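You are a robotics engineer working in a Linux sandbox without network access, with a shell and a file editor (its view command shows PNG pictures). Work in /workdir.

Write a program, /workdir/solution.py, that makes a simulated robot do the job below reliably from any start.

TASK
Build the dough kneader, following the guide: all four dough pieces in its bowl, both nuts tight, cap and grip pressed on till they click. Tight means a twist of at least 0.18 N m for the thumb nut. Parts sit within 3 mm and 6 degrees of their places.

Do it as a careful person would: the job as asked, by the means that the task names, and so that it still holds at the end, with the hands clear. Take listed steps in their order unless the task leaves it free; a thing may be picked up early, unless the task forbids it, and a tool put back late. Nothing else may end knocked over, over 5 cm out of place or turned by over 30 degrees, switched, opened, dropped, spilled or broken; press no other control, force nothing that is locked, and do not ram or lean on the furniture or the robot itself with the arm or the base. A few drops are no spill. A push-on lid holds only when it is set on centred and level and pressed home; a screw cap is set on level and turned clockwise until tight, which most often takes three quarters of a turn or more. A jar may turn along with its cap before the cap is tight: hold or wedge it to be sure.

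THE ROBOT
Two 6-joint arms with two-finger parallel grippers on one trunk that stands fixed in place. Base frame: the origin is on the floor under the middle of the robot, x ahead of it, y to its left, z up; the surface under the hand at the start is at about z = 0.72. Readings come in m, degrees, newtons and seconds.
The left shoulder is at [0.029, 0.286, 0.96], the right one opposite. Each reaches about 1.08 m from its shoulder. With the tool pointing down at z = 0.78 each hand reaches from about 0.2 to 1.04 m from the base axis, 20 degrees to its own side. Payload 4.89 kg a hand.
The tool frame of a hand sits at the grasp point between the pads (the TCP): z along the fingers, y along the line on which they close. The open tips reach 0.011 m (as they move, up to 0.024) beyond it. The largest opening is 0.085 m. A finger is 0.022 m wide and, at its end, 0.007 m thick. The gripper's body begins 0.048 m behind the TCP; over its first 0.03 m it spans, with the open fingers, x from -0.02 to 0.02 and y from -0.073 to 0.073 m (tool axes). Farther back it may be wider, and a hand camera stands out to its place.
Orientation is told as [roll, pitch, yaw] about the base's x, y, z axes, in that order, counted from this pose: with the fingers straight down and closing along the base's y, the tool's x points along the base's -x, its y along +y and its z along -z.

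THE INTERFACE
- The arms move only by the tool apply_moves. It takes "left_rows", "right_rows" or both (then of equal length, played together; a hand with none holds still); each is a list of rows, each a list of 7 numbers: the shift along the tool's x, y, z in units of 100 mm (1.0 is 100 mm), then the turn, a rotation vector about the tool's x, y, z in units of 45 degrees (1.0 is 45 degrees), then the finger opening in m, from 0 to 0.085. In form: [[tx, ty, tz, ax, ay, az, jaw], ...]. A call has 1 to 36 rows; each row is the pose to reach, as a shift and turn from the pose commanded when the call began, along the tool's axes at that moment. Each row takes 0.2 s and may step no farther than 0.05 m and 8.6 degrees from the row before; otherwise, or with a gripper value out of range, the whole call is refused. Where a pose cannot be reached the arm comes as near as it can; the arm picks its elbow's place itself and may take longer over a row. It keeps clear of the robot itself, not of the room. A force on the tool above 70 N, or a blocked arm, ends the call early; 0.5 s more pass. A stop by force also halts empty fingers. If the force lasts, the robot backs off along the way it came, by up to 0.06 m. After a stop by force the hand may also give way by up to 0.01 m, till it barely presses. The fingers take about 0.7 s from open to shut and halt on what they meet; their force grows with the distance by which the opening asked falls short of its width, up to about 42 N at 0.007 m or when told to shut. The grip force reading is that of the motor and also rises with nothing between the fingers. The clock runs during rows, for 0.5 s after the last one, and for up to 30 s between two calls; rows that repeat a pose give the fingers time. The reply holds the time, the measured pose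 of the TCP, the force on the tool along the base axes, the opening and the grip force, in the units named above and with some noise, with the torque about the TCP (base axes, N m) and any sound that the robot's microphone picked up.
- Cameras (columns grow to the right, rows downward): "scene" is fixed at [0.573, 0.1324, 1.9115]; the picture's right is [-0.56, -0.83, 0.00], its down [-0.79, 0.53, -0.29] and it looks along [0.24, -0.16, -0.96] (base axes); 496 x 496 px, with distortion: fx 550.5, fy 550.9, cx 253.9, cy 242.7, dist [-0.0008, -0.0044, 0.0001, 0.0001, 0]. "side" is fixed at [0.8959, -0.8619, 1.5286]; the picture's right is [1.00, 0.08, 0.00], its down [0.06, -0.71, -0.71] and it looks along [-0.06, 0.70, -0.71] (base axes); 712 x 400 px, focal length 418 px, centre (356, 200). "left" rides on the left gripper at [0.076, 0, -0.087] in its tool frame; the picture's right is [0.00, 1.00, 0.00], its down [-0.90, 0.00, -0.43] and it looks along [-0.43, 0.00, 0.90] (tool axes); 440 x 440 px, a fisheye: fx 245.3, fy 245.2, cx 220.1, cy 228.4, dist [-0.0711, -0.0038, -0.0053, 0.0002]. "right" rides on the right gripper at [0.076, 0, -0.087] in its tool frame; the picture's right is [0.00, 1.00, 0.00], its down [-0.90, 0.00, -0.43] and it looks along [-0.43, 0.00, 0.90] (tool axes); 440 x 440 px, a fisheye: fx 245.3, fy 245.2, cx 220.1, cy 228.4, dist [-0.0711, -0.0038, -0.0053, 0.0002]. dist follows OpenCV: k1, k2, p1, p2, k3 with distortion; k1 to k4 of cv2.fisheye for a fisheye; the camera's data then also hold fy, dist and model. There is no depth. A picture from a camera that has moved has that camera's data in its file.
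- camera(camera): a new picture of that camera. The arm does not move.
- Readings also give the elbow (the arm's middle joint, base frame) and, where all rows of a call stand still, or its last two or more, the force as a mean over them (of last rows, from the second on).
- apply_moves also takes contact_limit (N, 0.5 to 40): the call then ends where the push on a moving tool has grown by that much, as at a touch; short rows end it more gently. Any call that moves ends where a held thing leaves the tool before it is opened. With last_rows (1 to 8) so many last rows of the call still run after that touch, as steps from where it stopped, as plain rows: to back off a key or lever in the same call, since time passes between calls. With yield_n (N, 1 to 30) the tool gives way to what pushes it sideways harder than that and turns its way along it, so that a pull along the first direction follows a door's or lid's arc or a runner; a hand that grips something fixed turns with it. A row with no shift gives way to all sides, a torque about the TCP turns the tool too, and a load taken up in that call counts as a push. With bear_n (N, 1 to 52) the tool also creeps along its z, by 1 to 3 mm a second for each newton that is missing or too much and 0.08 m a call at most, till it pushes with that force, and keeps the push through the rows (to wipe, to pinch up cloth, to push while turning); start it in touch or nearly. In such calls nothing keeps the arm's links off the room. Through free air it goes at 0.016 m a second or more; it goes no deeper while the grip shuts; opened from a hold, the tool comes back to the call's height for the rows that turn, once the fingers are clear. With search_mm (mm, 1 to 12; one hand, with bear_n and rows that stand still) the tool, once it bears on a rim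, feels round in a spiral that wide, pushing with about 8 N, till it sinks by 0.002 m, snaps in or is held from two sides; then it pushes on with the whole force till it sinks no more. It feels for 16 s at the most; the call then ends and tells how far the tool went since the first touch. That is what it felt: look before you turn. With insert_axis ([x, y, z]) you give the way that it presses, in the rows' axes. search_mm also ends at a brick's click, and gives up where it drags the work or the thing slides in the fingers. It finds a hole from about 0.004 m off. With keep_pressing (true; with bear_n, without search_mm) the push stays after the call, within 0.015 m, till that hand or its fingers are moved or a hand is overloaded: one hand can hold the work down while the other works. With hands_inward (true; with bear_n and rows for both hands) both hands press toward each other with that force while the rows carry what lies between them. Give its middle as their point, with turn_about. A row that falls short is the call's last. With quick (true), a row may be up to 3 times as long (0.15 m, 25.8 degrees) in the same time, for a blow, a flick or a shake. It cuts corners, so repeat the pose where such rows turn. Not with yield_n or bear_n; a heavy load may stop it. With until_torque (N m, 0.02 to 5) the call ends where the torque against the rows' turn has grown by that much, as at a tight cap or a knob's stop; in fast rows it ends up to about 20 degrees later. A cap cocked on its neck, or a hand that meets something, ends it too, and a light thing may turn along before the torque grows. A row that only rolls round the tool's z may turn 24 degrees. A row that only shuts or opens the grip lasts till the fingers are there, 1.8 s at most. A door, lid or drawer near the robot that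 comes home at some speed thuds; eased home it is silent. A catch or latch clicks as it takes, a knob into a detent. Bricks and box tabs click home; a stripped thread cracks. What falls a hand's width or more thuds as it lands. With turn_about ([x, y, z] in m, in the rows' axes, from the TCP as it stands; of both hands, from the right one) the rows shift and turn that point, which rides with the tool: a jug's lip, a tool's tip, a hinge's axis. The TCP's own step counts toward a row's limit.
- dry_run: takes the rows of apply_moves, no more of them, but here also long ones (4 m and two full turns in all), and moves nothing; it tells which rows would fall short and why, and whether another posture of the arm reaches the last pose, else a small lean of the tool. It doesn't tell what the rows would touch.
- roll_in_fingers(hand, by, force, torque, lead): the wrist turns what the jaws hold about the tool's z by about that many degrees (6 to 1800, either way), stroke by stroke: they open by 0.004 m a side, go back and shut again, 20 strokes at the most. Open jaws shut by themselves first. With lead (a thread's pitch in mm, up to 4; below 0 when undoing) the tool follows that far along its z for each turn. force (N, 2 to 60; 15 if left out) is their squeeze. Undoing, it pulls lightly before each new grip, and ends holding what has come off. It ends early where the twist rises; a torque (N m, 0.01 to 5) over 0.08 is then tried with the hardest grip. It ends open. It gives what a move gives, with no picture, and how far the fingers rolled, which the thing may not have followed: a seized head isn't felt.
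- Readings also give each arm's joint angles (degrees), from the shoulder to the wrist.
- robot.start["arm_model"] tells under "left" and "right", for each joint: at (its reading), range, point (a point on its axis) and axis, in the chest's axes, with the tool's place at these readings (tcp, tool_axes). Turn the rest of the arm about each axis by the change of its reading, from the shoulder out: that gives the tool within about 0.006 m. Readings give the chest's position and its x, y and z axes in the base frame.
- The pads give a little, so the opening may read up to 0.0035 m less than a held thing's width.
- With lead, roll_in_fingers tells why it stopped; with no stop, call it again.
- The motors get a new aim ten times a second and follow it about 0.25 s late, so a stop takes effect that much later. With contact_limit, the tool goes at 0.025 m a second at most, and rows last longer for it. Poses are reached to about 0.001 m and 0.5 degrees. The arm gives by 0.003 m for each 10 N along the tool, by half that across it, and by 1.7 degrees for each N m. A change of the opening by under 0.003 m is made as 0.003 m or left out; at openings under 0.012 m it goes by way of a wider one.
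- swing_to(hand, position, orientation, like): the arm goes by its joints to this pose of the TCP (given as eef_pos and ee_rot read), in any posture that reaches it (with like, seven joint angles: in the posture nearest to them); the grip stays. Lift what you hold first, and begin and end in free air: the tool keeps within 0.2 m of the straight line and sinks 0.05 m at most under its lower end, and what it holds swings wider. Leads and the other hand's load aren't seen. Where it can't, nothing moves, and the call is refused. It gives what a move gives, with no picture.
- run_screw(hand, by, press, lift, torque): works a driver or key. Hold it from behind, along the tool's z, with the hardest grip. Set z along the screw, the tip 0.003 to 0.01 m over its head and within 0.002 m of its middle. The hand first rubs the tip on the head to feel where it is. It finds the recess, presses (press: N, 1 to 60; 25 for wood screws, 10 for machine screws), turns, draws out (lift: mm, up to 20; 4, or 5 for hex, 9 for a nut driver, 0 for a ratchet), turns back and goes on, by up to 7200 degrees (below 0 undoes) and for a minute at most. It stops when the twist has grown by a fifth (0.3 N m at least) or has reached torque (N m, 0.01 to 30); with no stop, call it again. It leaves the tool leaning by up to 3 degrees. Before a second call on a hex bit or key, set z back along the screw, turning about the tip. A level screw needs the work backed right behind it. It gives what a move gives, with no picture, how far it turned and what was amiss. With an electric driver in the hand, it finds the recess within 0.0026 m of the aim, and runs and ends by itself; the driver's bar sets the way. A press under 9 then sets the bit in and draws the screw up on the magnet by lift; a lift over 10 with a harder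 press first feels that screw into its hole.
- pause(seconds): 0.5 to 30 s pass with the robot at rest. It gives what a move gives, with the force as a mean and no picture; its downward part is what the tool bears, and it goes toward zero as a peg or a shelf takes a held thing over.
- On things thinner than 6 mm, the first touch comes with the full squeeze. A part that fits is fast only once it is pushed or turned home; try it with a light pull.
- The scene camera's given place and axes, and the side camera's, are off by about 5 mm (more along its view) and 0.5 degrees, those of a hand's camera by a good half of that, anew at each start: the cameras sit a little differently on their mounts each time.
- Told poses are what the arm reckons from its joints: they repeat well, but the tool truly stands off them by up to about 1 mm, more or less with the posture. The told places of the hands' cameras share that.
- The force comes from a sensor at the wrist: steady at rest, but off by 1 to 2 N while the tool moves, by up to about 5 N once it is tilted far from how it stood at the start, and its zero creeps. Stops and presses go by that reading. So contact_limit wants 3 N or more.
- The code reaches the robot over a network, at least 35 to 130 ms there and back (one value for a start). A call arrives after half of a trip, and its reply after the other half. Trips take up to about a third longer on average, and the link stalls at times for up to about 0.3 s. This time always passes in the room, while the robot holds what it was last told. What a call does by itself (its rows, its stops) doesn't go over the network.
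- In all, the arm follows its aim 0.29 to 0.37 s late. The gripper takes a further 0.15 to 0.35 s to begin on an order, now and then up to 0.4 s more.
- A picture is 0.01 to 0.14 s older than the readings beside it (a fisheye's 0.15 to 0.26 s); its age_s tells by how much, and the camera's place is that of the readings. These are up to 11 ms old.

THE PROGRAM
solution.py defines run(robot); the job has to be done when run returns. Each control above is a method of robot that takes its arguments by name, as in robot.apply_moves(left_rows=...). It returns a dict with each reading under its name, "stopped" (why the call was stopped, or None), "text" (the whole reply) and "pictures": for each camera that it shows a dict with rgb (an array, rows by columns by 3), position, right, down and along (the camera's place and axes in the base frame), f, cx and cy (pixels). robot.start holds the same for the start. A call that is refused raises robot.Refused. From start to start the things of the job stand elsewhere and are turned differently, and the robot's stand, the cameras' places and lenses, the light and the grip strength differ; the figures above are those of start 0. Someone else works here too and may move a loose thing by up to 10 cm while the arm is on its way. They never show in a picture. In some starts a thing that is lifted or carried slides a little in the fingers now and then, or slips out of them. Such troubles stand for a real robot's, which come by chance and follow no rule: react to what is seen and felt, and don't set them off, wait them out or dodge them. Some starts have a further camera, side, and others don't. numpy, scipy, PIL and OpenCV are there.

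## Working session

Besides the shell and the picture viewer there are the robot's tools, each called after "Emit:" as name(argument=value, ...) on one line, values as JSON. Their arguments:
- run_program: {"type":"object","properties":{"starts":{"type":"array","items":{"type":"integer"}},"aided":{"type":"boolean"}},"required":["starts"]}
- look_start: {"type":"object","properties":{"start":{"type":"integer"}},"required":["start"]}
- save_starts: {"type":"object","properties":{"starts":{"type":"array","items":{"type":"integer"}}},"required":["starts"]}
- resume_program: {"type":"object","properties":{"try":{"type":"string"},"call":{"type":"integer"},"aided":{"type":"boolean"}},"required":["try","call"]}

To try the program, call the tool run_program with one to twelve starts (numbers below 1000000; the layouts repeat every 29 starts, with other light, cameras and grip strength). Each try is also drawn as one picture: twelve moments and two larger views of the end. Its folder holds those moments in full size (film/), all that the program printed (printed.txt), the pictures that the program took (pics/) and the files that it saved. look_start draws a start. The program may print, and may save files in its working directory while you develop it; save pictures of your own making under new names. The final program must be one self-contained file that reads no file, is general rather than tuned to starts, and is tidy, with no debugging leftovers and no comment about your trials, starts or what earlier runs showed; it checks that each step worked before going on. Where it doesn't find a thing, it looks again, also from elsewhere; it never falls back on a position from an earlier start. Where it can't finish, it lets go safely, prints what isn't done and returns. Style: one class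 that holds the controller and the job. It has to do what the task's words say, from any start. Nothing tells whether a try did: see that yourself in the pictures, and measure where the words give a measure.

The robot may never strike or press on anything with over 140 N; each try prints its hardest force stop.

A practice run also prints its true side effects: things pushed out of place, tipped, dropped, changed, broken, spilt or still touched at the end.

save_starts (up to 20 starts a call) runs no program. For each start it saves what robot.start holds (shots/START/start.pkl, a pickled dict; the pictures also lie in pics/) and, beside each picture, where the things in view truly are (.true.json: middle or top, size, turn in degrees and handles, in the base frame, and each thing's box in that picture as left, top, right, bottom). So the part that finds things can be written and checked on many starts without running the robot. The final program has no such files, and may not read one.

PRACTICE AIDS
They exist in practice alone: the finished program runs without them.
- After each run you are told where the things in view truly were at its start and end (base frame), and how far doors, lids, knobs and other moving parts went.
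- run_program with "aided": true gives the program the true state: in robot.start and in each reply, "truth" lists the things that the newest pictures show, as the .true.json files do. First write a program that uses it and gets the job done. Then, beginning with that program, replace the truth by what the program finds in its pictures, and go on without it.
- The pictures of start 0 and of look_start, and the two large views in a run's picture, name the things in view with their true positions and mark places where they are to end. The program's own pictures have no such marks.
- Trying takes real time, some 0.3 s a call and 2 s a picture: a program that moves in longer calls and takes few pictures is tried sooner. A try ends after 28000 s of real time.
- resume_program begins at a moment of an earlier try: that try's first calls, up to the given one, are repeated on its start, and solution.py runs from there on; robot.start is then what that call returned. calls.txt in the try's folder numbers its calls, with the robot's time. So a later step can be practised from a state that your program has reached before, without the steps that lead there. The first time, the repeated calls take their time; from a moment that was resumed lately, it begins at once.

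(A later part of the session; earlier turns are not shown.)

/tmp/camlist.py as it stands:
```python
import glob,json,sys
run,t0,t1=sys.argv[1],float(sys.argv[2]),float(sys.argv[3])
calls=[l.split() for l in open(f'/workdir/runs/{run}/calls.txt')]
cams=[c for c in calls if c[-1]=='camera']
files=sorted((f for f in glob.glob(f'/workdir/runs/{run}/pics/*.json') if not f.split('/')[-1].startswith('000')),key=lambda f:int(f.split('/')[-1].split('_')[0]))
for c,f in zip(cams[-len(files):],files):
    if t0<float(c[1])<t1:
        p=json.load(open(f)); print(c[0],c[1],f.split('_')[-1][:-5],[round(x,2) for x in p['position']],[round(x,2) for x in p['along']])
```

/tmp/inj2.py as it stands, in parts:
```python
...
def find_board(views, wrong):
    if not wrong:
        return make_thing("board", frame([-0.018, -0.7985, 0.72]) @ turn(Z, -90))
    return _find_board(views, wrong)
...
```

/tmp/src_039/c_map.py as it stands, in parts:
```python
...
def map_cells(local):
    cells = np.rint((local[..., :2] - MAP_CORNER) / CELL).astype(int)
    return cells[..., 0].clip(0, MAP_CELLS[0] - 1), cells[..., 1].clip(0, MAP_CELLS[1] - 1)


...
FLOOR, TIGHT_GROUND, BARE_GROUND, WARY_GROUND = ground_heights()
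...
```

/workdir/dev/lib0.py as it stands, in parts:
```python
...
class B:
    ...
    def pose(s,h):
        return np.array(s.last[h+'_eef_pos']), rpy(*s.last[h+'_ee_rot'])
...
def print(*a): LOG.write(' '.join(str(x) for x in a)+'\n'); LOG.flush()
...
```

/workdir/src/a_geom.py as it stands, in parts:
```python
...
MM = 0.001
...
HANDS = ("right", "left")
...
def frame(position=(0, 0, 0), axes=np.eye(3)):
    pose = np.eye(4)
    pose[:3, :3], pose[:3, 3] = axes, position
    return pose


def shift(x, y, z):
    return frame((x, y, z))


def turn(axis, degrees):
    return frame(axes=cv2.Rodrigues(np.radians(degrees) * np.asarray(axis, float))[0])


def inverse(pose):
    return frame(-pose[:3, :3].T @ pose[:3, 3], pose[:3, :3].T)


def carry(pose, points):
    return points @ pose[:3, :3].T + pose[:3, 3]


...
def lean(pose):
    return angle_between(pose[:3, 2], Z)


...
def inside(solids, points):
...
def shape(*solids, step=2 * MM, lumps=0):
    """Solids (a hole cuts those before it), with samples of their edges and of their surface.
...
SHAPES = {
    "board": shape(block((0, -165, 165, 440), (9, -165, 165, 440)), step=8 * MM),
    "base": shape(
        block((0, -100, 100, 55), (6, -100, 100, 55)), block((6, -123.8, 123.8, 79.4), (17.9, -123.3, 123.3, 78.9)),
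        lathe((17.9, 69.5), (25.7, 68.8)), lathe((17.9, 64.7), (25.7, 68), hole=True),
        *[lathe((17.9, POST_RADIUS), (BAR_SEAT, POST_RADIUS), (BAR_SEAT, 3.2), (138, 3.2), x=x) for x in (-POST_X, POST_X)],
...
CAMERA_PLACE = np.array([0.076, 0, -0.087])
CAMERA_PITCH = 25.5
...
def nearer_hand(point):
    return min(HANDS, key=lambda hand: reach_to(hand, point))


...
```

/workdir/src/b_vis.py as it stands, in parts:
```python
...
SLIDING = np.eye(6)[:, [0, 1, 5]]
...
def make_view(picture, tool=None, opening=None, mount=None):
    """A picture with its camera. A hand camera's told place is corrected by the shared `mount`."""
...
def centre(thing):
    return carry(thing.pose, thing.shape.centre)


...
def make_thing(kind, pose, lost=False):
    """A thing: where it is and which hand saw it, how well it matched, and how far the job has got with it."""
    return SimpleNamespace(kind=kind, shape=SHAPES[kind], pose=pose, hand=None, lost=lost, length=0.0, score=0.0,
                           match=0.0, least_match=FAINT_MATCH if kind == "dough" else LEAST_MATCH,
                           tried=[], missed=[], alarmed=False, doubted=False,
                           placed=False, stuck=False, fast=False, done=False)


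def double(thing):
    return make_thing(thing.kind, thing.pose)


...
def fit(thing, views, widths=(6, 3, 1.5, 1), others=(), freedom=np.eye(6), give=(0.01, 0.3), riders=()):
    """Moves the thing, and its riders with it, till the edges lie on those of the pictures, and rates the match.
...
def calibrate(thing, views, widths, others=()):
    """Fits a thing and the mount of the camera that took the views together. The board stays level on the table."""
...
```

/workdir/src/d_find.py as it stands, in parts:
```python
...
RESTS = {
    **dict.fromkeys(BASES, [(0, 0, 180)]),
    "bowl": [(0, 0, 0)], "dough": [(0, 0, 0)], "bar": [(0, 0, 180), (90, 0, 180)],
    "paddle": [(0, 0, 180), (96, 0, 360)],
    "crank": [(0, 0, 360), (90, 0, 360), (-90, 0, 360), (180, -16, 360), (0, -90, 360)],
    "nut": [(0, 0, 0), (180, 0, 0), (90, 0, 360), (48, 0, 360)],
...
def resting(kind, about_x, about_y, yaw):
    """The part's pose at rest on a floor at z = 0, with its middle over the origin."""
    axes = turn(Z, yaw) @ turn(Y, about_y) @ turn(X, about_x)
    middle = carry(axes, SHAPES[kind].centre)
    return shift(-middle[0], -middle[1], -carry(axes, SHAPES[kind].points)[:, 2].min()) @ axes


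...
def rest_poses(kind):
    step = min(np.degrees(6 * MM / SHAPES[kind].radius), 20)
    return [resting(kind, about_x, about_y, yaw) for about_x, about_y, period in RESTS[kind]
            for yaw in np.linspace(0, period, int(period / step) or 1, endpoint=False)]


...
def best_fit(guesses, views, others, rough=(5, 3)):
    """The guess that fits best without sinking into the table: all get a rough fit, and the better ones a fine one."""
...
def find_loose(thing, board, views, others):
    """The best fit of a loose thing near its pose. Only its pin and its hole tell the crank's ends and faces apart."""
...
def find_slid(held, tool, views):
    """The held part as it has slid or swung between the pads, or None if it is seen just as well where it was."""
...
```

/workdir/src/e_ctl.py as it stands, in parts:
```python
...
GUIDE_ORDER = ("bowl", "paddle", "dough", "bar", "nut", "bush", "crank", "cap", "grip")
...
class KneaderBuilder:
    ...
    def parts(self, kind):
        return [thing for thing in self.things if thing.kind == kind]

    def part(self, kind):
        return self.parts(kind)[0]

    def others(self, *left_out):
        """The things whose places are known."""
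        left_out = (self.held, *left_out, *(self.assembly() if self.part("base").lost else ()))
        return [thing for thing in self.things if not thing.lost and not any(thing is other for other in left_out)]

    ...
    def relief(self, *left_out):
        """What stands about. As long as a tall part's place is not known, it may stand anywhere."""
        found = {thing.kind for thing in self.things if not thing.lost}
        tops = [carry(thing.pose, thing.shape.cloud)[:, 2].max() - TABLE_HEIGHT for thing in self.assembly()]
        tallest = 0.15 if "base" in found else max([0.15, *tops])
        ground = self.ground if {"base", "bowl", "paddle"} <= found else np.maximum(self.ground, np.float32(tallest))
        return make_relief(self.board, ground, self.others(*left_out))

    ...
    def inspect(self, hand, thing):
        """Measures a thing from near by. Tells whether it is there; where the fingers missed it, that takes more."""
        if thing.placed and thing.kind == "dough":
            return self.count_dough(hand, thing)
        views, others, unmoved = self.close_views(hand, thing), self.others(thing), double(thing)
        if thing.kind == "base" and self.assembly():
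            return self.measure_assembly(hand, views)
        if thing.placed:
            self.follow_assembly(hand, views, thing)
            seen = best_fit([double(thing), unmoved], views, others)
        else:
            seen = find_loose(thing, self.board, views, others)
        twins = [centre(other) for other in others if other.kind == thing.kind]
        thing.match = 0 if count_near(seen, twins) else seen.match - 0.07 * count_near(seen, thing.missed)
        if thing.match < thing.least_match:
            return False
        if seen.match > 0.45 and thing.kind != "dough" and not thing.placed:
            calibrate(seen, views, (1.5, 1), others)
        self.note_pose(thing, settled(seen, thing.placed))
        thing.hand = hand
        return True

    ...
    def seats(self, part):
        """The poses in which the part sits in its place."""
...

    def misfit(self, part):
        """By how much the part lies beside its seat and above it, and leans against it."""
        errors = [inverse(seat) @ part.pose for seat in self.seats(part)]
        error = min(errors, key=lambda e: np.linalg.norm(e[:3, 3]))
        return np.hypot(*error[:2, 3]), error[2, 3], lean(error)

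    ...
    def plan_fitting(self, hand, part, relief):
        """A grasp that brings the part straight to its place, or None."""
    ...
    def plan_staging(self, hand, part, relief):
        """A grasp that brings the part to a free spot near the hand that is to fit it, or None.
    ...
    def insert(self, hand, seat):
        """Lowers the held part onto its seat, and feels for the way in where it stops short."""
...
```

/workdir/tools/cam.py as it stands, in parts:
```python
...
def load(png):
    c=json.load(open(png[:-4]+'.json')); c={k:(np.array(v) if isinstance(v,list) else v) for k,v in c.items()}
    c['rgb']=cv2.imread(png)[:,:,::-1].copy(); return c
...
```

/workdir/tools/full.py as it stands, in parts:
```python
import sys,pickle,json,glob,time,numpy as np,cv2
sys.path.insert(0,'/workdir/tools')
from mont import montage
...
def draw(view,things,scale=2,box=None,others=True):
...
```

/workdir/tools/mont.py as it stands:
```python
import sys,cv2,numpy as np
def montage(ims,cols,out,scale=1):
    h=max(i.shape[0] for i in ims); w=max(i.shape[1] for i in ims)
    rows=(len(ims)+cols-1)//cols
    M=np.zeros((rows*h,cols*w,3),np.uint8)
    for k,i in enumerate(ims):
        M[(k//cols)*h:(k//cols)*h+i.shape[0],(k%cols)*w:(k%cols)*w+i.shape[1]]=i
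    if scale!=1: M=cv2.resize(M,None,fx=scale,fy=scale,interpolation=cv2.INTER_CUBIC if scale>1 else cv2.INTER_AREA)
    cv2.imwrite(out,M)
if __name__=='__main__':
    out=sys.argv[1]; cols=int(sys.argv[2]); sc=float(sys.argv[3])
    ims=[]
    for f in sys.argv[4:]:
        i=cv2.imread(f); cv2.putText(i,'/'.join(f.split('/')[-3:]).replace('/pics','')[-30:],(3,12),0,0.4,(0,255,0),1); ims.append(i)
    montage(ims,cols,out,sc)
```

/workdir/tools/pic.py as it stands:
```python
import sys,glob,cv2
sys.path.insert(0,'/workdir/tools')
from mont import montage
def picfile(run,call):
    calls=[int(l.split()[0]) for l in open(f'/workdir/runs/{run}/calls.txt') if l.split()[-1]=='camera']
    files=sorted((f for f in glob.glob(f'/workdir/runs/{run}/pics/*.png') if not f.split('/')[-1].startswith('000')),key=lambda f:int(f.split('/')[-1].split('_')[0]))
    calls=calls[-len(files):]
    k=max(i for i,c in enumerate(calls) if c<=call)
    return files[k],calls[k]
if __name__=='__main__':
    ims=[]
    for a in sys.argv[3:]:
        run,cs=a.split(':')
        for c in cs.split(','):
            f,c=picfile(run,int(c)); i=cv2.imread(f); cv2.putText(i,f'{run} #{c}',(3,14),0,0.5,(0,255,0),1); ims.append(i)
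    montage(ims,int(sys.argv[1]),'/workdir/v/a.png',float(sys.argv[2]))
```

```bash
cd /workdir && sed -n 1,131p src/d_plan.py; sed -n 40,95p src/c_map.py
```

```text
# ---------------------------------------------------------------- grasps and paths

def pinch(width, low, high, step=15, line=np.eye(4)):
    """Where a part is pinched, in mm: the width between the pads, and the stretch of a line that they may touch.

    That line is the z of the frame `line`. The part offers the pinch again every `step` degrees round its own z.
    """
    return SimpleNamespace(width=width * MM, low=low * MM, high=high * MM, step=step, line=line)


def end_pinch(length, radius, x=0):
    return pinch(length, -radius, radius, 360, shift(x * MM, 0, length / 2 * MM) @ turn(X, 90))


# A part is fitted by its first pinch. The others serve to turn it over or to draw it out of a corner.
PINCHES = {
    "bowl": [pinch(4, 54, 83, line=shift(0, 60.2 * MM, 0) @ turn(X, -16))],
    "paddle": [pinch(14, 85, 113), pinch(14, 45, 70)],
    "dough": [pinch(38, 6, 28)],
    "bar": [pinch(40, 0, 12, 180), end_pinch(11.7, 20)],
    "nut": [pinch(27.5, 5, 18), end_pinch(18, 8)],
    "bush": [pinch(33.5, 11, 21), pinch(21, 0, 11), end_pinch(21, 10)],
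    "crank": [pinch(26, 0, 14, 180), pinch(26, 0, 14, 360, shift(30 * MM, 0, 0)), end_pinch(14.1, 13, 25),
              *(pinch(6.8, 16, 35, 360, shift(CRANK_PIN_X * MM, 0, 0) @ turn(Z, yaw)) for yaw in range(0, 360, 45))],
    "cap": [pinch(21.6, 0, 11.7)],
    "grip": [pinch(26, 24, 40), end_pinch(43, 7)],
}
PAD_HALF_WIDTH, FINGER_PLAY, LEAST_GAP = 11 * MM, 12 * MM, 0.8 * MM
MOST_TILT = 50
ARM_GAP = 0.03
FINGER_EDGE = np.array([PAD_HALF_WIDTH, 0, fingertip(0)])
RUNG = 0.02
YAWS = range(0, 360, 15)


@functools.cache
def grasps(kind):
    """All ways to pinch a part: tool poses in its frame, widths, slants against its axis, and how poorly they hold."""
    found = []
    for rank, zone in enumerate(PINCHES[kind]):
        tip, gripper = fingertip(zone.width), hand_points(zone.width + 4 * MM, zone.width + FINGER_PLAY)
        gripper = np.concatenate([gripper + 1.5 * MM * (Z + side * X) for side in (-1, 1)])
        touched = np.arange(zone.low, zone.high, MM)[:, None] * Z
        heights = [zone.low - 6 * MM, zone.low - 3 * MM, *np.linspace(zone.low, zone.high, 5), zone.high + 3 * MM, zone.high + 6 * MM]
        for slant, height, depth in itertools.product(np.arange(-180, 180, 7.5), heights, (3, 6, 10, 14)):
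            pose = shift(0, 0, height) @ turn(Y, slant) @ TOOL_DOWN @ shift(0, 0, depth * MM - tip)
            x, _, z = carry(inverse(pose), touched).T
            covered = np.clip(np.minimum(tip - z, PAD_HALF_WIDTH - abs(x)) / (3 * MM), 0, 1).sum()
            if covered > 3 and not inside(SHAPES[kind].solids, carry(zone.line @ pose, gripper)).any():
                cost = 12 / covered + 0.01 * depth + 3 * (rank > 0)
                found += [(turn(Z, yaw) @ zone.line @ pose, zone.width, 180 if rank else abs(slant), cost)
                          for yaw in range(0, 360, zone.step)]
    return tuple(np.array(column) for column in zip(*found))


@functools.cache
def working_room(width):
    """Points of the room that the gripper takes as it comes up to a part, pinches it and draws back."""
    points = hand_points(width, width + FINGER_PLAY)
    return np.concatenate([points, points[::2] - 0.015 * Z, points[1::2] - 0.03 * Z])


def standoff(kind, grasp, width):
    """How far the tool draws back from a grasp till its fingers are clear of the part."""
    x, y, z = carry(inverse(grasp), SHAPES[kind].cloud).T
    between = (abs(x) < 0.02) & (abs(y) < width / 2 + 0.02)
    return fingertip(width) - z[between].min() + 0.008


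def tip_height(tools, width):
    """The height of the fingertips' lowest corner, for each tool pose."""
    x, y, z, height = np.moveaxis(tools[..., 2, :], -1, 0)
    return height + z * fingertip(width) - abs(x) * PAD_HALF_WIDTH - abs(y) * ((width + FINGER_PLAY) / 2 + 8 * MM)


def awkwardness(hand, tools, rise=0.04, most_tilt=MOST_TILT):
    """A cost for each tool pose. It is infinite unless the arm can also draw back and rise from there."""
    tilt = angle_between(tools[..., :3, 2], -Z)
    cost, upright = np.full(tilt.shape, np.inf), tilt < most_tilt
    joints = arm_joints(hand, np.stack([tools[upright], tools[upright] @ shift(0, 0, -0.04), shift(0, 0, rise) @ tools[upright]]))
    stretch = np.maximum(25 - joints[..., 2].min(0), 0) / 12
    cost[upright] = np.where(
        within_limits(joints).all(0), (tilt[upright] / 25) ** 2 + (joints[0, :, 5] / 170) ** 2 + stretch, np.inf)
    return cost


def stud_within_reach(hand, post, margin):
    """Whether an upright tool can work over the post that has its foot here, and farther out by the margin."""
    tool = frame(post + 0.18 * Z + margin * unit(flat(post - arm_side(hand)[1]))) @ TOOL_DOWN
    return bool(arm_joints(hand, tool)[2] > JOINT_LIMITS[0, 2])


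def lift_needed(hand, tool, points, relief):
    return max(0, LEAST_GAP - arm_clearance(hand, arm_joints(hand, tool), points, relief, relief.near))


def choose_transfer(hand, part, relief, goals, goal_costs=0, most_slant=180, most_gap=0, rise=0.04, suits=None):
    """The best grasp of the part and the pose to let it go in, or None. That pose may hang a gap over its goal.

    `suits`, if given, tells by its index whether a goal may be taken.
    """
    poses, widths, slants, costs = grasps(part.kind)
    picks = part.pose @ poses
    costs = costs + awkwardness(hand, picks)
    for earlier in part.tried:
        change = inverse(earlier) @ picks
        costs += 3 * ((np.linalg.norm(change[:, :3, 3], axis=1) < 0.02) & (abs(change[:, 1, 1]) > 0.94) & (change[:, 2, 2] > 0.97))
    usable = np.isfinite(costs) & (slants <= most_slant) & (tip_height(picks, widths) > lowest(part) + LEAST_GAP)
    poses, widths, picks, places = poses[usable], widths[usable], picks[usable], goals @ poses[usable, None]
    floors = np.array([lowest(make_thing(part.kind, goal)) for goal in goals])
    gaps = np.maximum(floors + LEAST_GAP - tip_height(places, widths[:, None]), 0)
    totals = costs[usable, None] + goal_costs + awkwardness(hand, places, rise)
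    totals += np.where(gaps > most_gap, np.inf, gaps / (2 * MM))
    lifts = {}

    def lift(tool, width):
        key = np.rint(tool * 1e4).astype(int).tobytes(), width
        if key not in lifts:
            lifts[key] = lift_needed(hand, tool, working_room(width), relief) if len(lifts) < 6000 else np.inf
        return lifts[key]

    order = np.argsort(totals, None)[:np.isfinite(totals).sum()]
    for g, p in zip(*np.unravel_index(order, totals.shape)):
        if lift(picks[g], widths[g]) == 0 and lift(places[g, p], widths[g]) <= most_gap and (not suits or suits(p)):
            goal = shift(0, 0, lift(places[g, p], widths[g])) @ goals[p]
            return SimpleNamespace(grasp=poses[g], width=widths[g], goal=goal)
    return None


    return carry(thing.pose, thing.shape.points)[:, 2].min()


def top_of(thing):
    return thing.shape.cloud[:, 2].max()


def footprint(board, thing):
    return map_cells(carry(inverse(board.pose) @ thing.pose, thing.shape.cloud))


def make_relief(board, ground, things):
    """Heights of all that stands about, widened a little for close work and more for travel."""
    heights = ground.copy()
    to_board = inverse(board.pose)
    for thing in things:
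        local = carry(to_board @ thing.pose, thing.shape.cloud)
        np.maximum.at(heights, map_cells(local), local[:, 2].astype(np.float32))
    return SimpleNamespace(
        board=board, to_board=to_board, exact=heights, near=widened(heights, 4 * MM), far=widened(heights, 22 * MM) + 15 * MM)


def headroom(relief, heights, points):
    local = carry(relief.to_board, points)
    return np.min(local[..., 2] - heights[map_cells(local)])


BODY_POINTS = np.concatenate([skin(piece, 10 * MM) for piece in body_pieces()])
ARM_RADIUS = 62 * MM
ARM_SHELL = np.array([(0, 0, -52)] + [(35 * np.cos(a), 35 * np.sin(a), -38) for a in np.arange(6) * np.pi / 3]) * MM


def hand_points(*openings):
    """Points on the gripper at these openings, in the tool's frame."""
    return np.concatenate([skin(piece, 6 * MM) for opening in openings for piece in finger_pieces(opening)] + [BODY_POINTS])


def arm_axis(tool, links):
    """Points along the middle of the arm, from the elbow to the gripper's body."""
    links = np.vstack([links, carry(tool, -0.2 * Z)])
    return np.linspace(links[:-1], links[1:], 7).reshape(-1, 3)


def arm_clearance(hand, joints, points, relief, heights):
    """The least height of the arm, and of these points of its tool, over the relief."""
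    tool, links = arm_pose(hand, joints)
    shell = arm_axis(tool, links)[:, None] + ARM_SHELL
    return min(headroom(relief, heights, carry(tool, points)), headroom(relief, relief.far, shell))


def arm_hull(hand, joints, points):
    """Points on the arm, and these points of its tool, in the base frame."""
    tool, links = arm_pose(hand, joints)
    axis = np.vstack([np.linspace(arm_side(hand)[1], links[0], 8), arm_axis(tool, links)])
    ball = ARM_RADIUS * unit(lattice(*[(-1, 0, 1)] * 3).reshape(-1, 3))
    return np.concatenate([carry(tool, points), (axis[:, None] + ball).reshape(-1, 3)])
```

```bash
cd /workdir && python tools/pic.py 3 1 051_start340:570,572,574 051_start343:838,843,853
```

```text
(no output)
```

View /workdir/v/a.png

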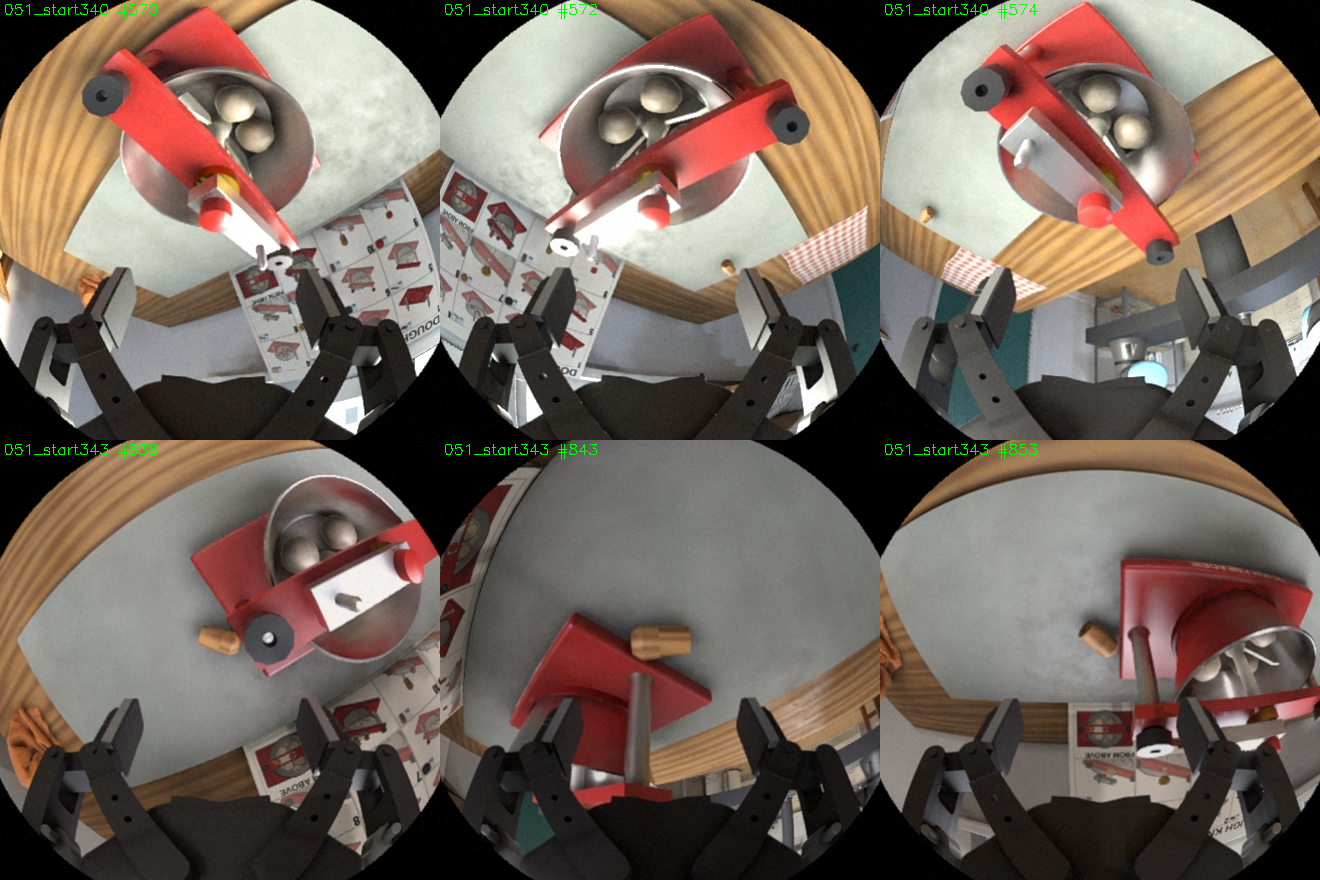

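```bash
cd /workdir && cat > tools/offl.py <<'EOF'
"""Offline builder on the recorded pictures of a final-build run."""
import sys; sys.path.insert(0,'/workdir/tools')
from full import *
from pic import picfile
def cam_calls(run): return [int(l.split()[0]) for l in open(f'/workdir/runs/{run}/calls.txt') if l.split()[-1]=='camera']
def get_view(run,call,mounts,w=0.085):
    f,c=picfile(run,call); assert c==call,(c,call)
    p=json.load(open(f[:-3]+'json')); p['rgb']=np.ascontiguousarray(cv2.imread(f)[:,:,::-1]); hand=f.split('_')[-1][:-4]
    for k in ('position','right','down','along'): p[k]=np.array(p[k])
    if hand not in HANDS: return make_view(p)
    cam=frame(p['position'],np.stack([p[k] for k in ('right','down','along')],1))
    a=np.radians(CAMERA_PITCH); rel=frame(CAMERA_PLACE,np.array([[0,1,0],[-np.cos(a),0,-np.sin(a)],[-np.sin(a),0,np.cos(a)]]).T)
    return make_view(p,cam@inverse(rel),w,mounts[hand])
def builder(run):
    b=KneaderBuilder(SimpleNamespace(start={})); C=cam_calls(run)
    n=next(i for i,c in enumerate(C) if c!=i+1)
    b.board=find_board([get_view(run,c,b.mounts) for c in C[:n]],[])
    views=b.first_views=[get_view(run,c,b.mounts) for c in C[n:n+20]]
    fit(b.board,views,(12,8,5),freedom=SLIDING)
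    for mount in b.mounts.values():
        own=[v for v in views if v.mount is mount]
        if own: calibrate(make_thing('board',b.board.pose),own,(8,5,3,2,1.5,1))
    fit(b.board,views,(3,2,1),freedom=SLIDING)
    return b
def assemble(b,x,y,yaw,upto,tilt=0,crank=0,z=None):
    base=b.part('base'); base.pose=frame([x,y,0.729])@turn(Z,yaw)@turn(Y,tilt)
    if z: base.pose=shift(*(np.array([x,y,z])-centre(base)))@base.pose
    base.lost=False; base.done=True
    for k in GUIDE_ORDER[:GUIDE_ORDER.index(upto)+1]:
        for i,t in enumerate(b.parts(k)):
            if k=='dough': t.pose=base.pose@turn(Z,45+90*i)@shift(0.039,0,0.024)
            elif k=='crank': t.pose=b.seats(t)[crank]
            else: t.pose=b.seats(t)[0]
            t.lost=False; t.placed=t.done=True
EOF
cat > /tmp/a340.py <<'EOF'
import sys; sys.path.insert(0,'/workdir/tools')
from offl import *
run='051_start340'; b=builder(run)
assemble(b,0.718,-0.071,-9,'cap',tilt=-0.8,z=0.797)
cap=b.part('cap'); start=cap.pose; ims=[]
for calls in ((570,572,574),(591,593,595)):
    views=[get_view(run,c,b.mounts) for c in calls]
    b.close_views=lambda *a,**k: views
    ok=b.inspect('right',cap); print(calls,ok,round(cap.match,2),np.array(b.misfit(cap))*[1000,1000,1],centre(cap), 'bush',np.array(b.misfit(b.part('bush')))*[1000,1000,1],'crank',np.array(b.misfit(b.part('crank')))*[1000,1000,1],'bar',np.array(b.misfit(b.part('bar')))*[1000,1000,1],'base',b.part('base').match, lean(b.part('base').pose))
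    ims+=[draw(v,[cap,b.part('bush'),b.part('crank')],4,(centre(cap),170)) for v in views]
montage(ims,3,'/workdir/v/a.png',1)
EOF
python /tmp/a340.py; python /tmp/camlist.py 051_start340 1750 1830; grep -n '"grip":\|"cap":\|"nut":\|"bush":' src/a_geom.py
```

```text
(570, 572, 574) True 0.53 [ 0.69926298 -0.33164671  1.20627205] [ 0.71722782 -0.06846973  0.88885096] bush [ 1.06859646 -0.35681286  0.2036978 ] crank [0.48684453 0.22427713 1.22329116] bar [ 0.36807238 -0.41606597  0.05533479] base 0.5555809116493338 0.6804957839313596
(591, 593, 595) True 0.55 [ 0.66253312 -0.209865    0.72398131] [ 0.71729394 -0.06824421  0.88852849] bush [ 1.20152796 -0.37817781  0.12506965] crank [0.59713004 0.21055296 1.61265641] bar [ 0.47106033 -0.42374704  0.54884202] base 0.6049311692556597 0.7145577692771318
598 1761.4 left [0.68, 0.39, 1.02] [-0.18, -0.31, -0.93]
601 1769.0 left [0.64, 0.24, 1.02] [-0.0, 0.36, -0.93]
603 1771.9 left [0.85, 0.26, 1.02] [0.25, 0.26, -0.93]
605 1775.7 left [0.85, 0.38, 1.02] [0.25, -0.26, -0.93]
607 1779.8 left [0.81, 0.02, 1.0] [0.36, 0.37, -0.86]
609 1783.8 left [0.81, 0.2, 1.0] [0.37, -0.37, -0.85]
611 1786.3 left [0.64, 0.19, 1.02] [0.0, -0.35, -0.94]
614 1793.9 left [0.68, 0.04, 1.02] [-0.17, 0.31, -0.93]
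619 1806.8 right [0.68, -0.03, 1.02] [-0.18, -0.31, -0.94]
622 1814.4 right [0.64, -0.18, 1.02] [0.0, 0.36, -0.93]
624 1817.0 right [0.81, -0.19, 1.0] [0.37, 0.37, -0.86]
626 1821.0 right [0.81, -0.01, 1.0] [0.36, -0.36, -0.86]
628 1825.2 right [0.84, -0.37, 1.02] [0.26, 0.26, -0.93]
630 1828.9 right [0.84, -0.25, 1.02] [0.25, -0.26, -0.93]
192:    "nut": shape(lathe((0, 8.9), (5, 8.9), (5, 13.9), (18, 13.9)), lathe((0, 3.8), (18, 3.8), hole=True)),
193:    "bush": shape(lathe((0, 10.5), (11, 10.5), (11, 17), (21, 17)), lathe((0, 8.2), (21, 7.3), hole=True)),
197:    "cap": shape(
199:    "grip": shape(lathe((0, 10.8), (36, 13.4), (43.2, 7.7)), lathe((0, 5.6), (22, 3.6), hole=True)),
```

View /workdir/v/a.png

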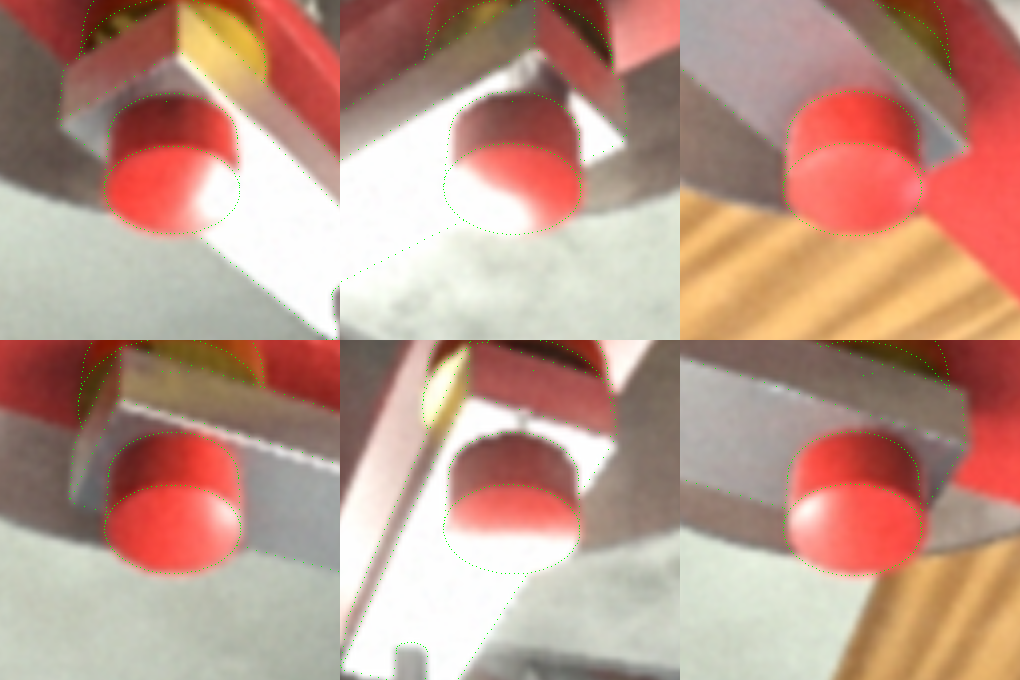

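```bash
cd /workdir && cat > /tmp/b340.py <<'EOF'
import sys; sys.path.insert(0,'/workdir/tools')
from offl import *
run='051_start340'; b=builder(run)
assemble(b,0.718,-0.071,-9,'cap',tilt=-0.8,z=0.797)
cap=b.part('cap'); V=lambda cs,w=0.085:[get_view(run,c,b.mounts,w) for c in cs]
views=V((570,572,574)); b.close_views=lambda *a,**k: views; b.inspect('right',cap); seat=cap.pose
a=np.radians(CAMERA_PITCH); rel=frame(CAMERA_PLACE,np.array([[0,1,0],[-np.cos(a),0,-np.sin(a)],[-np.sin(a),0,np.cos(a)]]).T)
loose=make_thing('cap',frame([0.708,-0.539,0.729])); s=find_loose(loose,b.board,V((547,549,551)),[]); print('table',s.match,centre(s),lean(s.pose))
ims=[]
v560,v564=V((560,564),0.0216); t560,t564=(v.told@inverse(rel) for v in (v560,v564))
in_hand=inverse(t560)@seat@shift(0,0,0.023)
for v,t in ((v560,t560),(v564,t564)):
    held=make_thing('cap',t@in_hand); slid=find_slid(held,t,[v]); print('slid',slid and (slid.match,(centre(slid)-centre(held))*1000,lean(slid.pose)), (inverse(seat)@held.pose)[:3,3]*1000)
    ims.append(draw(v,[slid or held],4,(centre(held),170)))
    if slid: in_hand=inverse(t)@slid.pose
for d,tilt in ((0,20),(0,45),(0,90),(0,180),(5,0),(10,0),(-6,0),(-10,0),(5,30)):
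    out=[]
    for yaw in (0,90,180,270):
        c=frame(carry(seat,cap.shape.centre)); cap.pose=shift(0,0,d*MM)@c@turn(Z,yaw)@turn(X,tilt)@inverse(c)@seat
        s=best_fit([double(cap)],views,b.others(cap)); cap.pose=s.pose; out.append(f'{s.match:.2f} {np.round(np.array(b.misfit(cap))*[1000,1000,1]).astype(int)}')
    print(d,tilt,*out)
montage(ims,2,'/workdir/v/a.png',1)
EOF
python /tmp/b340.py; sed -n 553,570p runs/051_start340/calls.txt | tr '\n' ';'
```

```text
table 0.5918542206302448 [ 0.70722852 -0.53740517  0.73773474] 0.12117629090000837
slid None [-1.33927524e-03 -1.16987948e-03  2.30018079e+01]
slid None [-1.49139023 -2.8710632   7.11459097]
0 20 0.53 [1 0 1] 0.53 [1 0 1] 0.53 [1 0 1] 0.53 [1 0 1]
0 45 0.24 [ 4  2 54] 0.23 [ 5  1 56] 0.31 [ 5  3 52] 0.25 [ 6  2 58]
0 90 0.17 [ 6  5 90] 0.25 [ 5  6 96] 0.17 [ 7  5 90] 0.26 [ 7  4 83]
0 180 0.44 [  1  11 179] 0.44 [  1  11 179] 0.44 [  1  11 179] 0.44 [  1  11 179]
5 0 0.53 [1 0 1] 0.53 [1 0 1] 0.53 [1 0 1] 0.53 [1 0 1]
10 0 0.19 [ 1 11  3] 0.19 [ 1 11  2] 0.19 [ 1 11  2] 0.19 [ 1 11  2]
-6 0 0.42 [  1 -12   4] 0.43 [  1 -12   4] 0.42 [  0 -12   3] 0.43 [  1 -12   4]
-10 0 0.42 [  1 -12   4] 0.43 [  1 -12   4] 0.43 [  1 -12   4] 0.43 [  1 -12   4]
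5 30 0.20 [ 2  2 27] 0.18 [ 1  2 36] 0.15 [ 2  3 30] 0.52 [1 0 1]
553 1627.6 s camera;554 1629.7 s apply_moves;555 1631.6 s apply_moves;556 1633.2 s apply_moves;557 1635.4 s apply_moves;558 1637.2 s apply_moves;559 1642.0 s apply_moves;560 1642.1 s camera;561 1643.6 s apply_moves;562 1645.4 s apply_moves;563 1647.8 s apply_moves;564 1647.9 s camera;565 1651.1 s apply_moves;566 1653.3 s apply_moves;567 1655.7 s apply_moves;568 1657.1 s apply_moves;569 1660.8 s apply_moves;570 1660.8 s camera;
```

View /workdir/v/a.png

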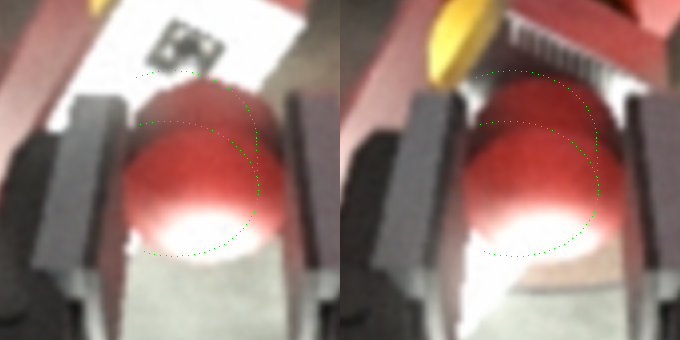

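```bash
cd /workdir && python - <<'EOF'
p='src/e_ctl.py'; s=open(p).read()
def rep(a,b):
    global s
    assert s.count(a)==1,(a,s.count(a))
    s=s.replace(a,b)
rep('''            seen = best_fit([double(thing), unmoved], views, others)
''','''            seen = best_fit([double(thing), unmoved, make_thing(thing.kind, self.nearest_seat(thing))], views, others)
''')
rep('''    def misfit(self, part):
        """By how much the part lies beside its seat and above it, and leans against it."""
        errors = [inverse(seat) @ part.pose for seat in self.seats(part)]
        error = min(errors, key=lambda e: np.linalg.norm(e[:3, 3]))
''','''    def nearest_seat(self, part):
        return min(self.seats(part), key=lambda seat: np.linalg.norm(carry(seat, part.shape.centre) - centre(part)))

    def misfit(self, part):
        """By how much the part lies beside its seat and above it, and leans against it."""
        error = inverse(self.nearest_seat(part)) @ part.pose
''')
open(p,'w').write(s)
EOF
sed -n 150,215p src/a_geom.py
cat > /tmp/mc.py <<'EOF'
import sys; sys.path.insert(0,'/workdir/tools')
from offl import *
from multiprocessing import Pool
SET=[(0.822,-0.1,0.822,-0.1,-90),(0.822,-0.05,0.817,-0.063,-88),(0.872,-0.05,0.844,-0.068,-76),(0.822,-0.15,0.781,-0.121,5),(0.772,-0.1,0.772,-0.1,-90),(0.822,-0.05,0.785,-0.052,-28),(0.822,-0.1,0.753,-0.104,92)]
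def case(kind,seed,plate=False):
    r=np.random.default_rng(seed); bx,by,x,y,yaw=SET[seed%len(SET)]
    b=KneaderBuilder(SimpleNamespace(start={})); b.board=make_thing('board',frame([bx,by,0.72]))
    assemble(b,x,y,yaw,GUIDE_ORDER[GUIDE_ORDER.index(kind)-1]); part=b.part(kind); base=b.part('base')
    known=b.others(); cloud=np.concatenate([carry(t.pose,t.shape.cloud) for t in known]); tree=cKDTree(cloud)
    R=rest_poses(kind)
    while True:
        ax,ay,_=RESTS[kind][r.integers(len(RESTS[kind]))]
        if ax in (48,60): continue
        u=r.uniform(-0.19,0.19,2); on=abs(u[0])<0.12 and abs(u[1])<0.075
        if on!=plate or np.hypot(*u)<0.06: continue
        p=carry(base.pose,np.array([*u,0])); l=carry(inverse(b.board.pose),p)
        z=0.72+FLOOR[map_cells(l)]+(PLATE if plate else 0)
        part.pose=frame([p[0],p[1],z])@resting(kind,ax,ay,r.uniform(0,360))
        pts=carry(part.pose,part.shape.cloud[::3])
        if plate: pts=pts[pts[:,2]>z+0.005]
        if any(inside(t.shape.solids,carry(inverse(t.pose),pts)).any() for t in known): continue
        if plate or tree.query(pts)[0].min()<0.025: break
    part.lost=False; part.hand=nearer_hand(centre(part)); return b,part,u
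PLATE=0.016
def graspable(b,part):
    for b.ground in (WARY_GROUND,TIGHT_GROUND):
        rel=b.relief(part)
        if b.plan_fitting(part.hand,part,rel) or b.plan_staging(part.hand,part,rel): return True
    return False
def one(a):
    b,part,u=case(*a); return graspable(b,part)
if __name__=='__main__':
    with Pool(2) as P:
        for kind in sys.argv[2:]:
            for plate in (False,True)[:1+(SHAPES[kind].radius<0.03)]:
                t=time.time(); n=int(sys.argv[1]); R=P.map(one,[(kind,s,plate) for s in range(n)])
                print(kind,'plate' if plate else 'floor',f'{sum(R)}/{n}',[s for s in range(n) if not R[s]][:12],round(time.time()-t),flush=True)
EOF
timeout 500 python /tmp/mc.py 28 grip cap bush nut crank dough
```

```text
    real = around.any(1) & ~around.all(1)
    low, high = points[real].min(0), points[real].max(0)
    grid = lattice(*(np.arange(a + step / 4, b, step) for a, b in zip(low, high)))
    full = np.pad(inside(solids, grid), 1)
    core = np.all([np.roll(full, way, axis) for way in (-1, 1) for axis in range(3)], 0)
    cloud = np.concatenate([points[real], grid[(full & ~core)[1:-1, 1:-1, 1:-1]]])
    return SimpleNamespace(
        solids=solids, points=points[real], spans=((end - start) / np.repeat(counts, counts)[:, None])[real],
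        first=first[real], second=second[real], sharp=(dot(first, second) < 0.7)[real],
        lumps=lumps, cloud=cloud, centre=(low + high) / 2, radius=np.linalg.norm(high - low) / 2)


def blade(side):
    return block((2.5, 12 * side, 52.6 * side, 2.5), (17.2, 12 * side, 55.3 * side, 2.5),
                 (39.7, 47.6 * side, 59.4 * side, 2.5))


def laden(below, above, height):
    """One shape that stands on another at this height."""
    lifted = [SimpleNamespace(levels=solid.levels + [height * MM, 0, 0, 0], round=solid.round, hole=solid.hole)
              for solid in above.solids]
    return shape(*below.solids, *lifted, step=3 * MM)


POST_X, POST_RADIUS, CRANK_PIN_X, BOWL_SEAT, BAR_SEAT = 106, 8.9, 61, 20, 114
SHAPES = {
    "board": shape(block((0, -165, 165, 440), (9, -165, 165, 440)), step=8 * MM),
    "base": shape(
        block((0, -100, 100, 55), (6, -100, 100, 55)), block((6, -123.8, 123.8, 79.4), (17.9, -123.3, 123.3, 78.9)),
        lathe((17.9, 69.5), (25.7, 68.8)), lathe((17.9, 64.7), (25.7, 68), hole=True),
        *[lathe((17.9, POST_RADIUS), (BAR_SEAT, POST_RADIUS), (BAR_SEAT, 3.2), (138, 3.2), x=x) for x in (-POST_X, POST_X)],
        step=3 * MM),
    "bowl": shape(
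        lathe((0, 62), (80, 84.7)), lathe((3.5, 59.5), (80, 82), hole=True), lathe((3.5, 3), (19.5, 3)), step=3 * MM),
    "paddle": shape(
        lathe((0, 16), (18, 12.8), (18, 7.1), (113, 7.1)), blade(1), blade(-1),
        block((113, -4.4, 4.4, 4.4), (126, -4.4, 4.4, 4.4)), lathe((126, 2.1), (135.6, 2.1))),
    "dough": shape(
        lathe(*[(17 - 17 * np.cos(a), 20 * np.sin(a)) for a in np.radians(np.arange(10, 171, 16))]), lumps=3),
    "bar": shape(
        block((0, -122, 122, 20), (11.7, -122, 122, 20)), lathe((0, 11.7), (11.7, 11.7), hole=True),
        *[lathe((0, 4.4), (11.7, 4.4), x=x, hole=True) for x in (-POST_X, POST_X)], step=3 * MM),
    "nut": shape(lathe((0, 8.9), (5, 8.9), (5, 13.9), (18, 13.9)), lathe((0, 3.8), (18, 3.8), hole=True)),
    "bush": shape(lathe((0, 10.5), (11, 10.5), (11, 17), (21, 17)), lathe((0, 8.2), (21, 7.3), hole=True)),
    "crank": shape(
        block((0, -14, 75, 13), (14.1, -14, 75, 13)), block((0, -4.7, 4.7, 4.7), (14.1, -4.7, 4.7, 4.7), hole=True),
        lathe((14.1, 3.4), (35.2, 3.4), x=CRANK_PIN_X)),
    "cap": shape(
        lathe((0, 11), (11.7, 11), (14.2, 6.5), (15, 1)), lathe((0, 3.8), (9, 2.5), hole=True), step=1.5 * MM),
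    "grip": shape(lathe((0, 10.8), (36, 13.4), (43.2, 7.7)), lathe((0, 5.6), (22, 3.6), hole=True)),
}
SHAPES["base with bowl"] = laden(SHAPES["base"], SHAPES["bowl"], BOWL_SEAT)
SHAPES["base with bar"] = laden(SHAPES["base with bowl"], SHAPES["bar"], BAR_SEAT)


# ---------------------------------------------------------------- the robot's build

UPPER_ARM, FOREARM, WRIST_OFFSET, WRIST_LINK, TOOL_LENGTH = 0.425, 0.392, 0.134, 0.1, 0.242
JOINT_LIMITS = np.array([[-160, -90, 9, -60, 15, -170], [160, 108, 155, 268, 165, 170]])
CAMERA_PLACE = np.array([0.076, 0, -0.087])
CAMERA_PITCH = 25.5
TOOL_DOWN = turn(Y, 180)


def arm_side(hand):
    """+1 for the right arm and -1 for the left, and where its first two joint axes cross."""
grip floor 25/28 [6, 9, 17] 40
grip plate 5/28 [0, 1, 2, 5, 6, 7, 8, 9, 10, 11, 12, 13] 187
cap floor 18/28 [6, 7, 8, 9, 14, 15, 16, 19, 24, 27] 25
cap plate 3/28 [0, 1, 2, 3, 5, 6, 7, 8, 9, 11, 12, 13] 66
bush floor 26/28 [1, 14] 17
bush plate 15/28 [0, 1, 3, 4, 6, 9, 13, 14, 17, 19, 20, 23] 84
nut floor 24/28 [1, 9, 14, 21] 21
```

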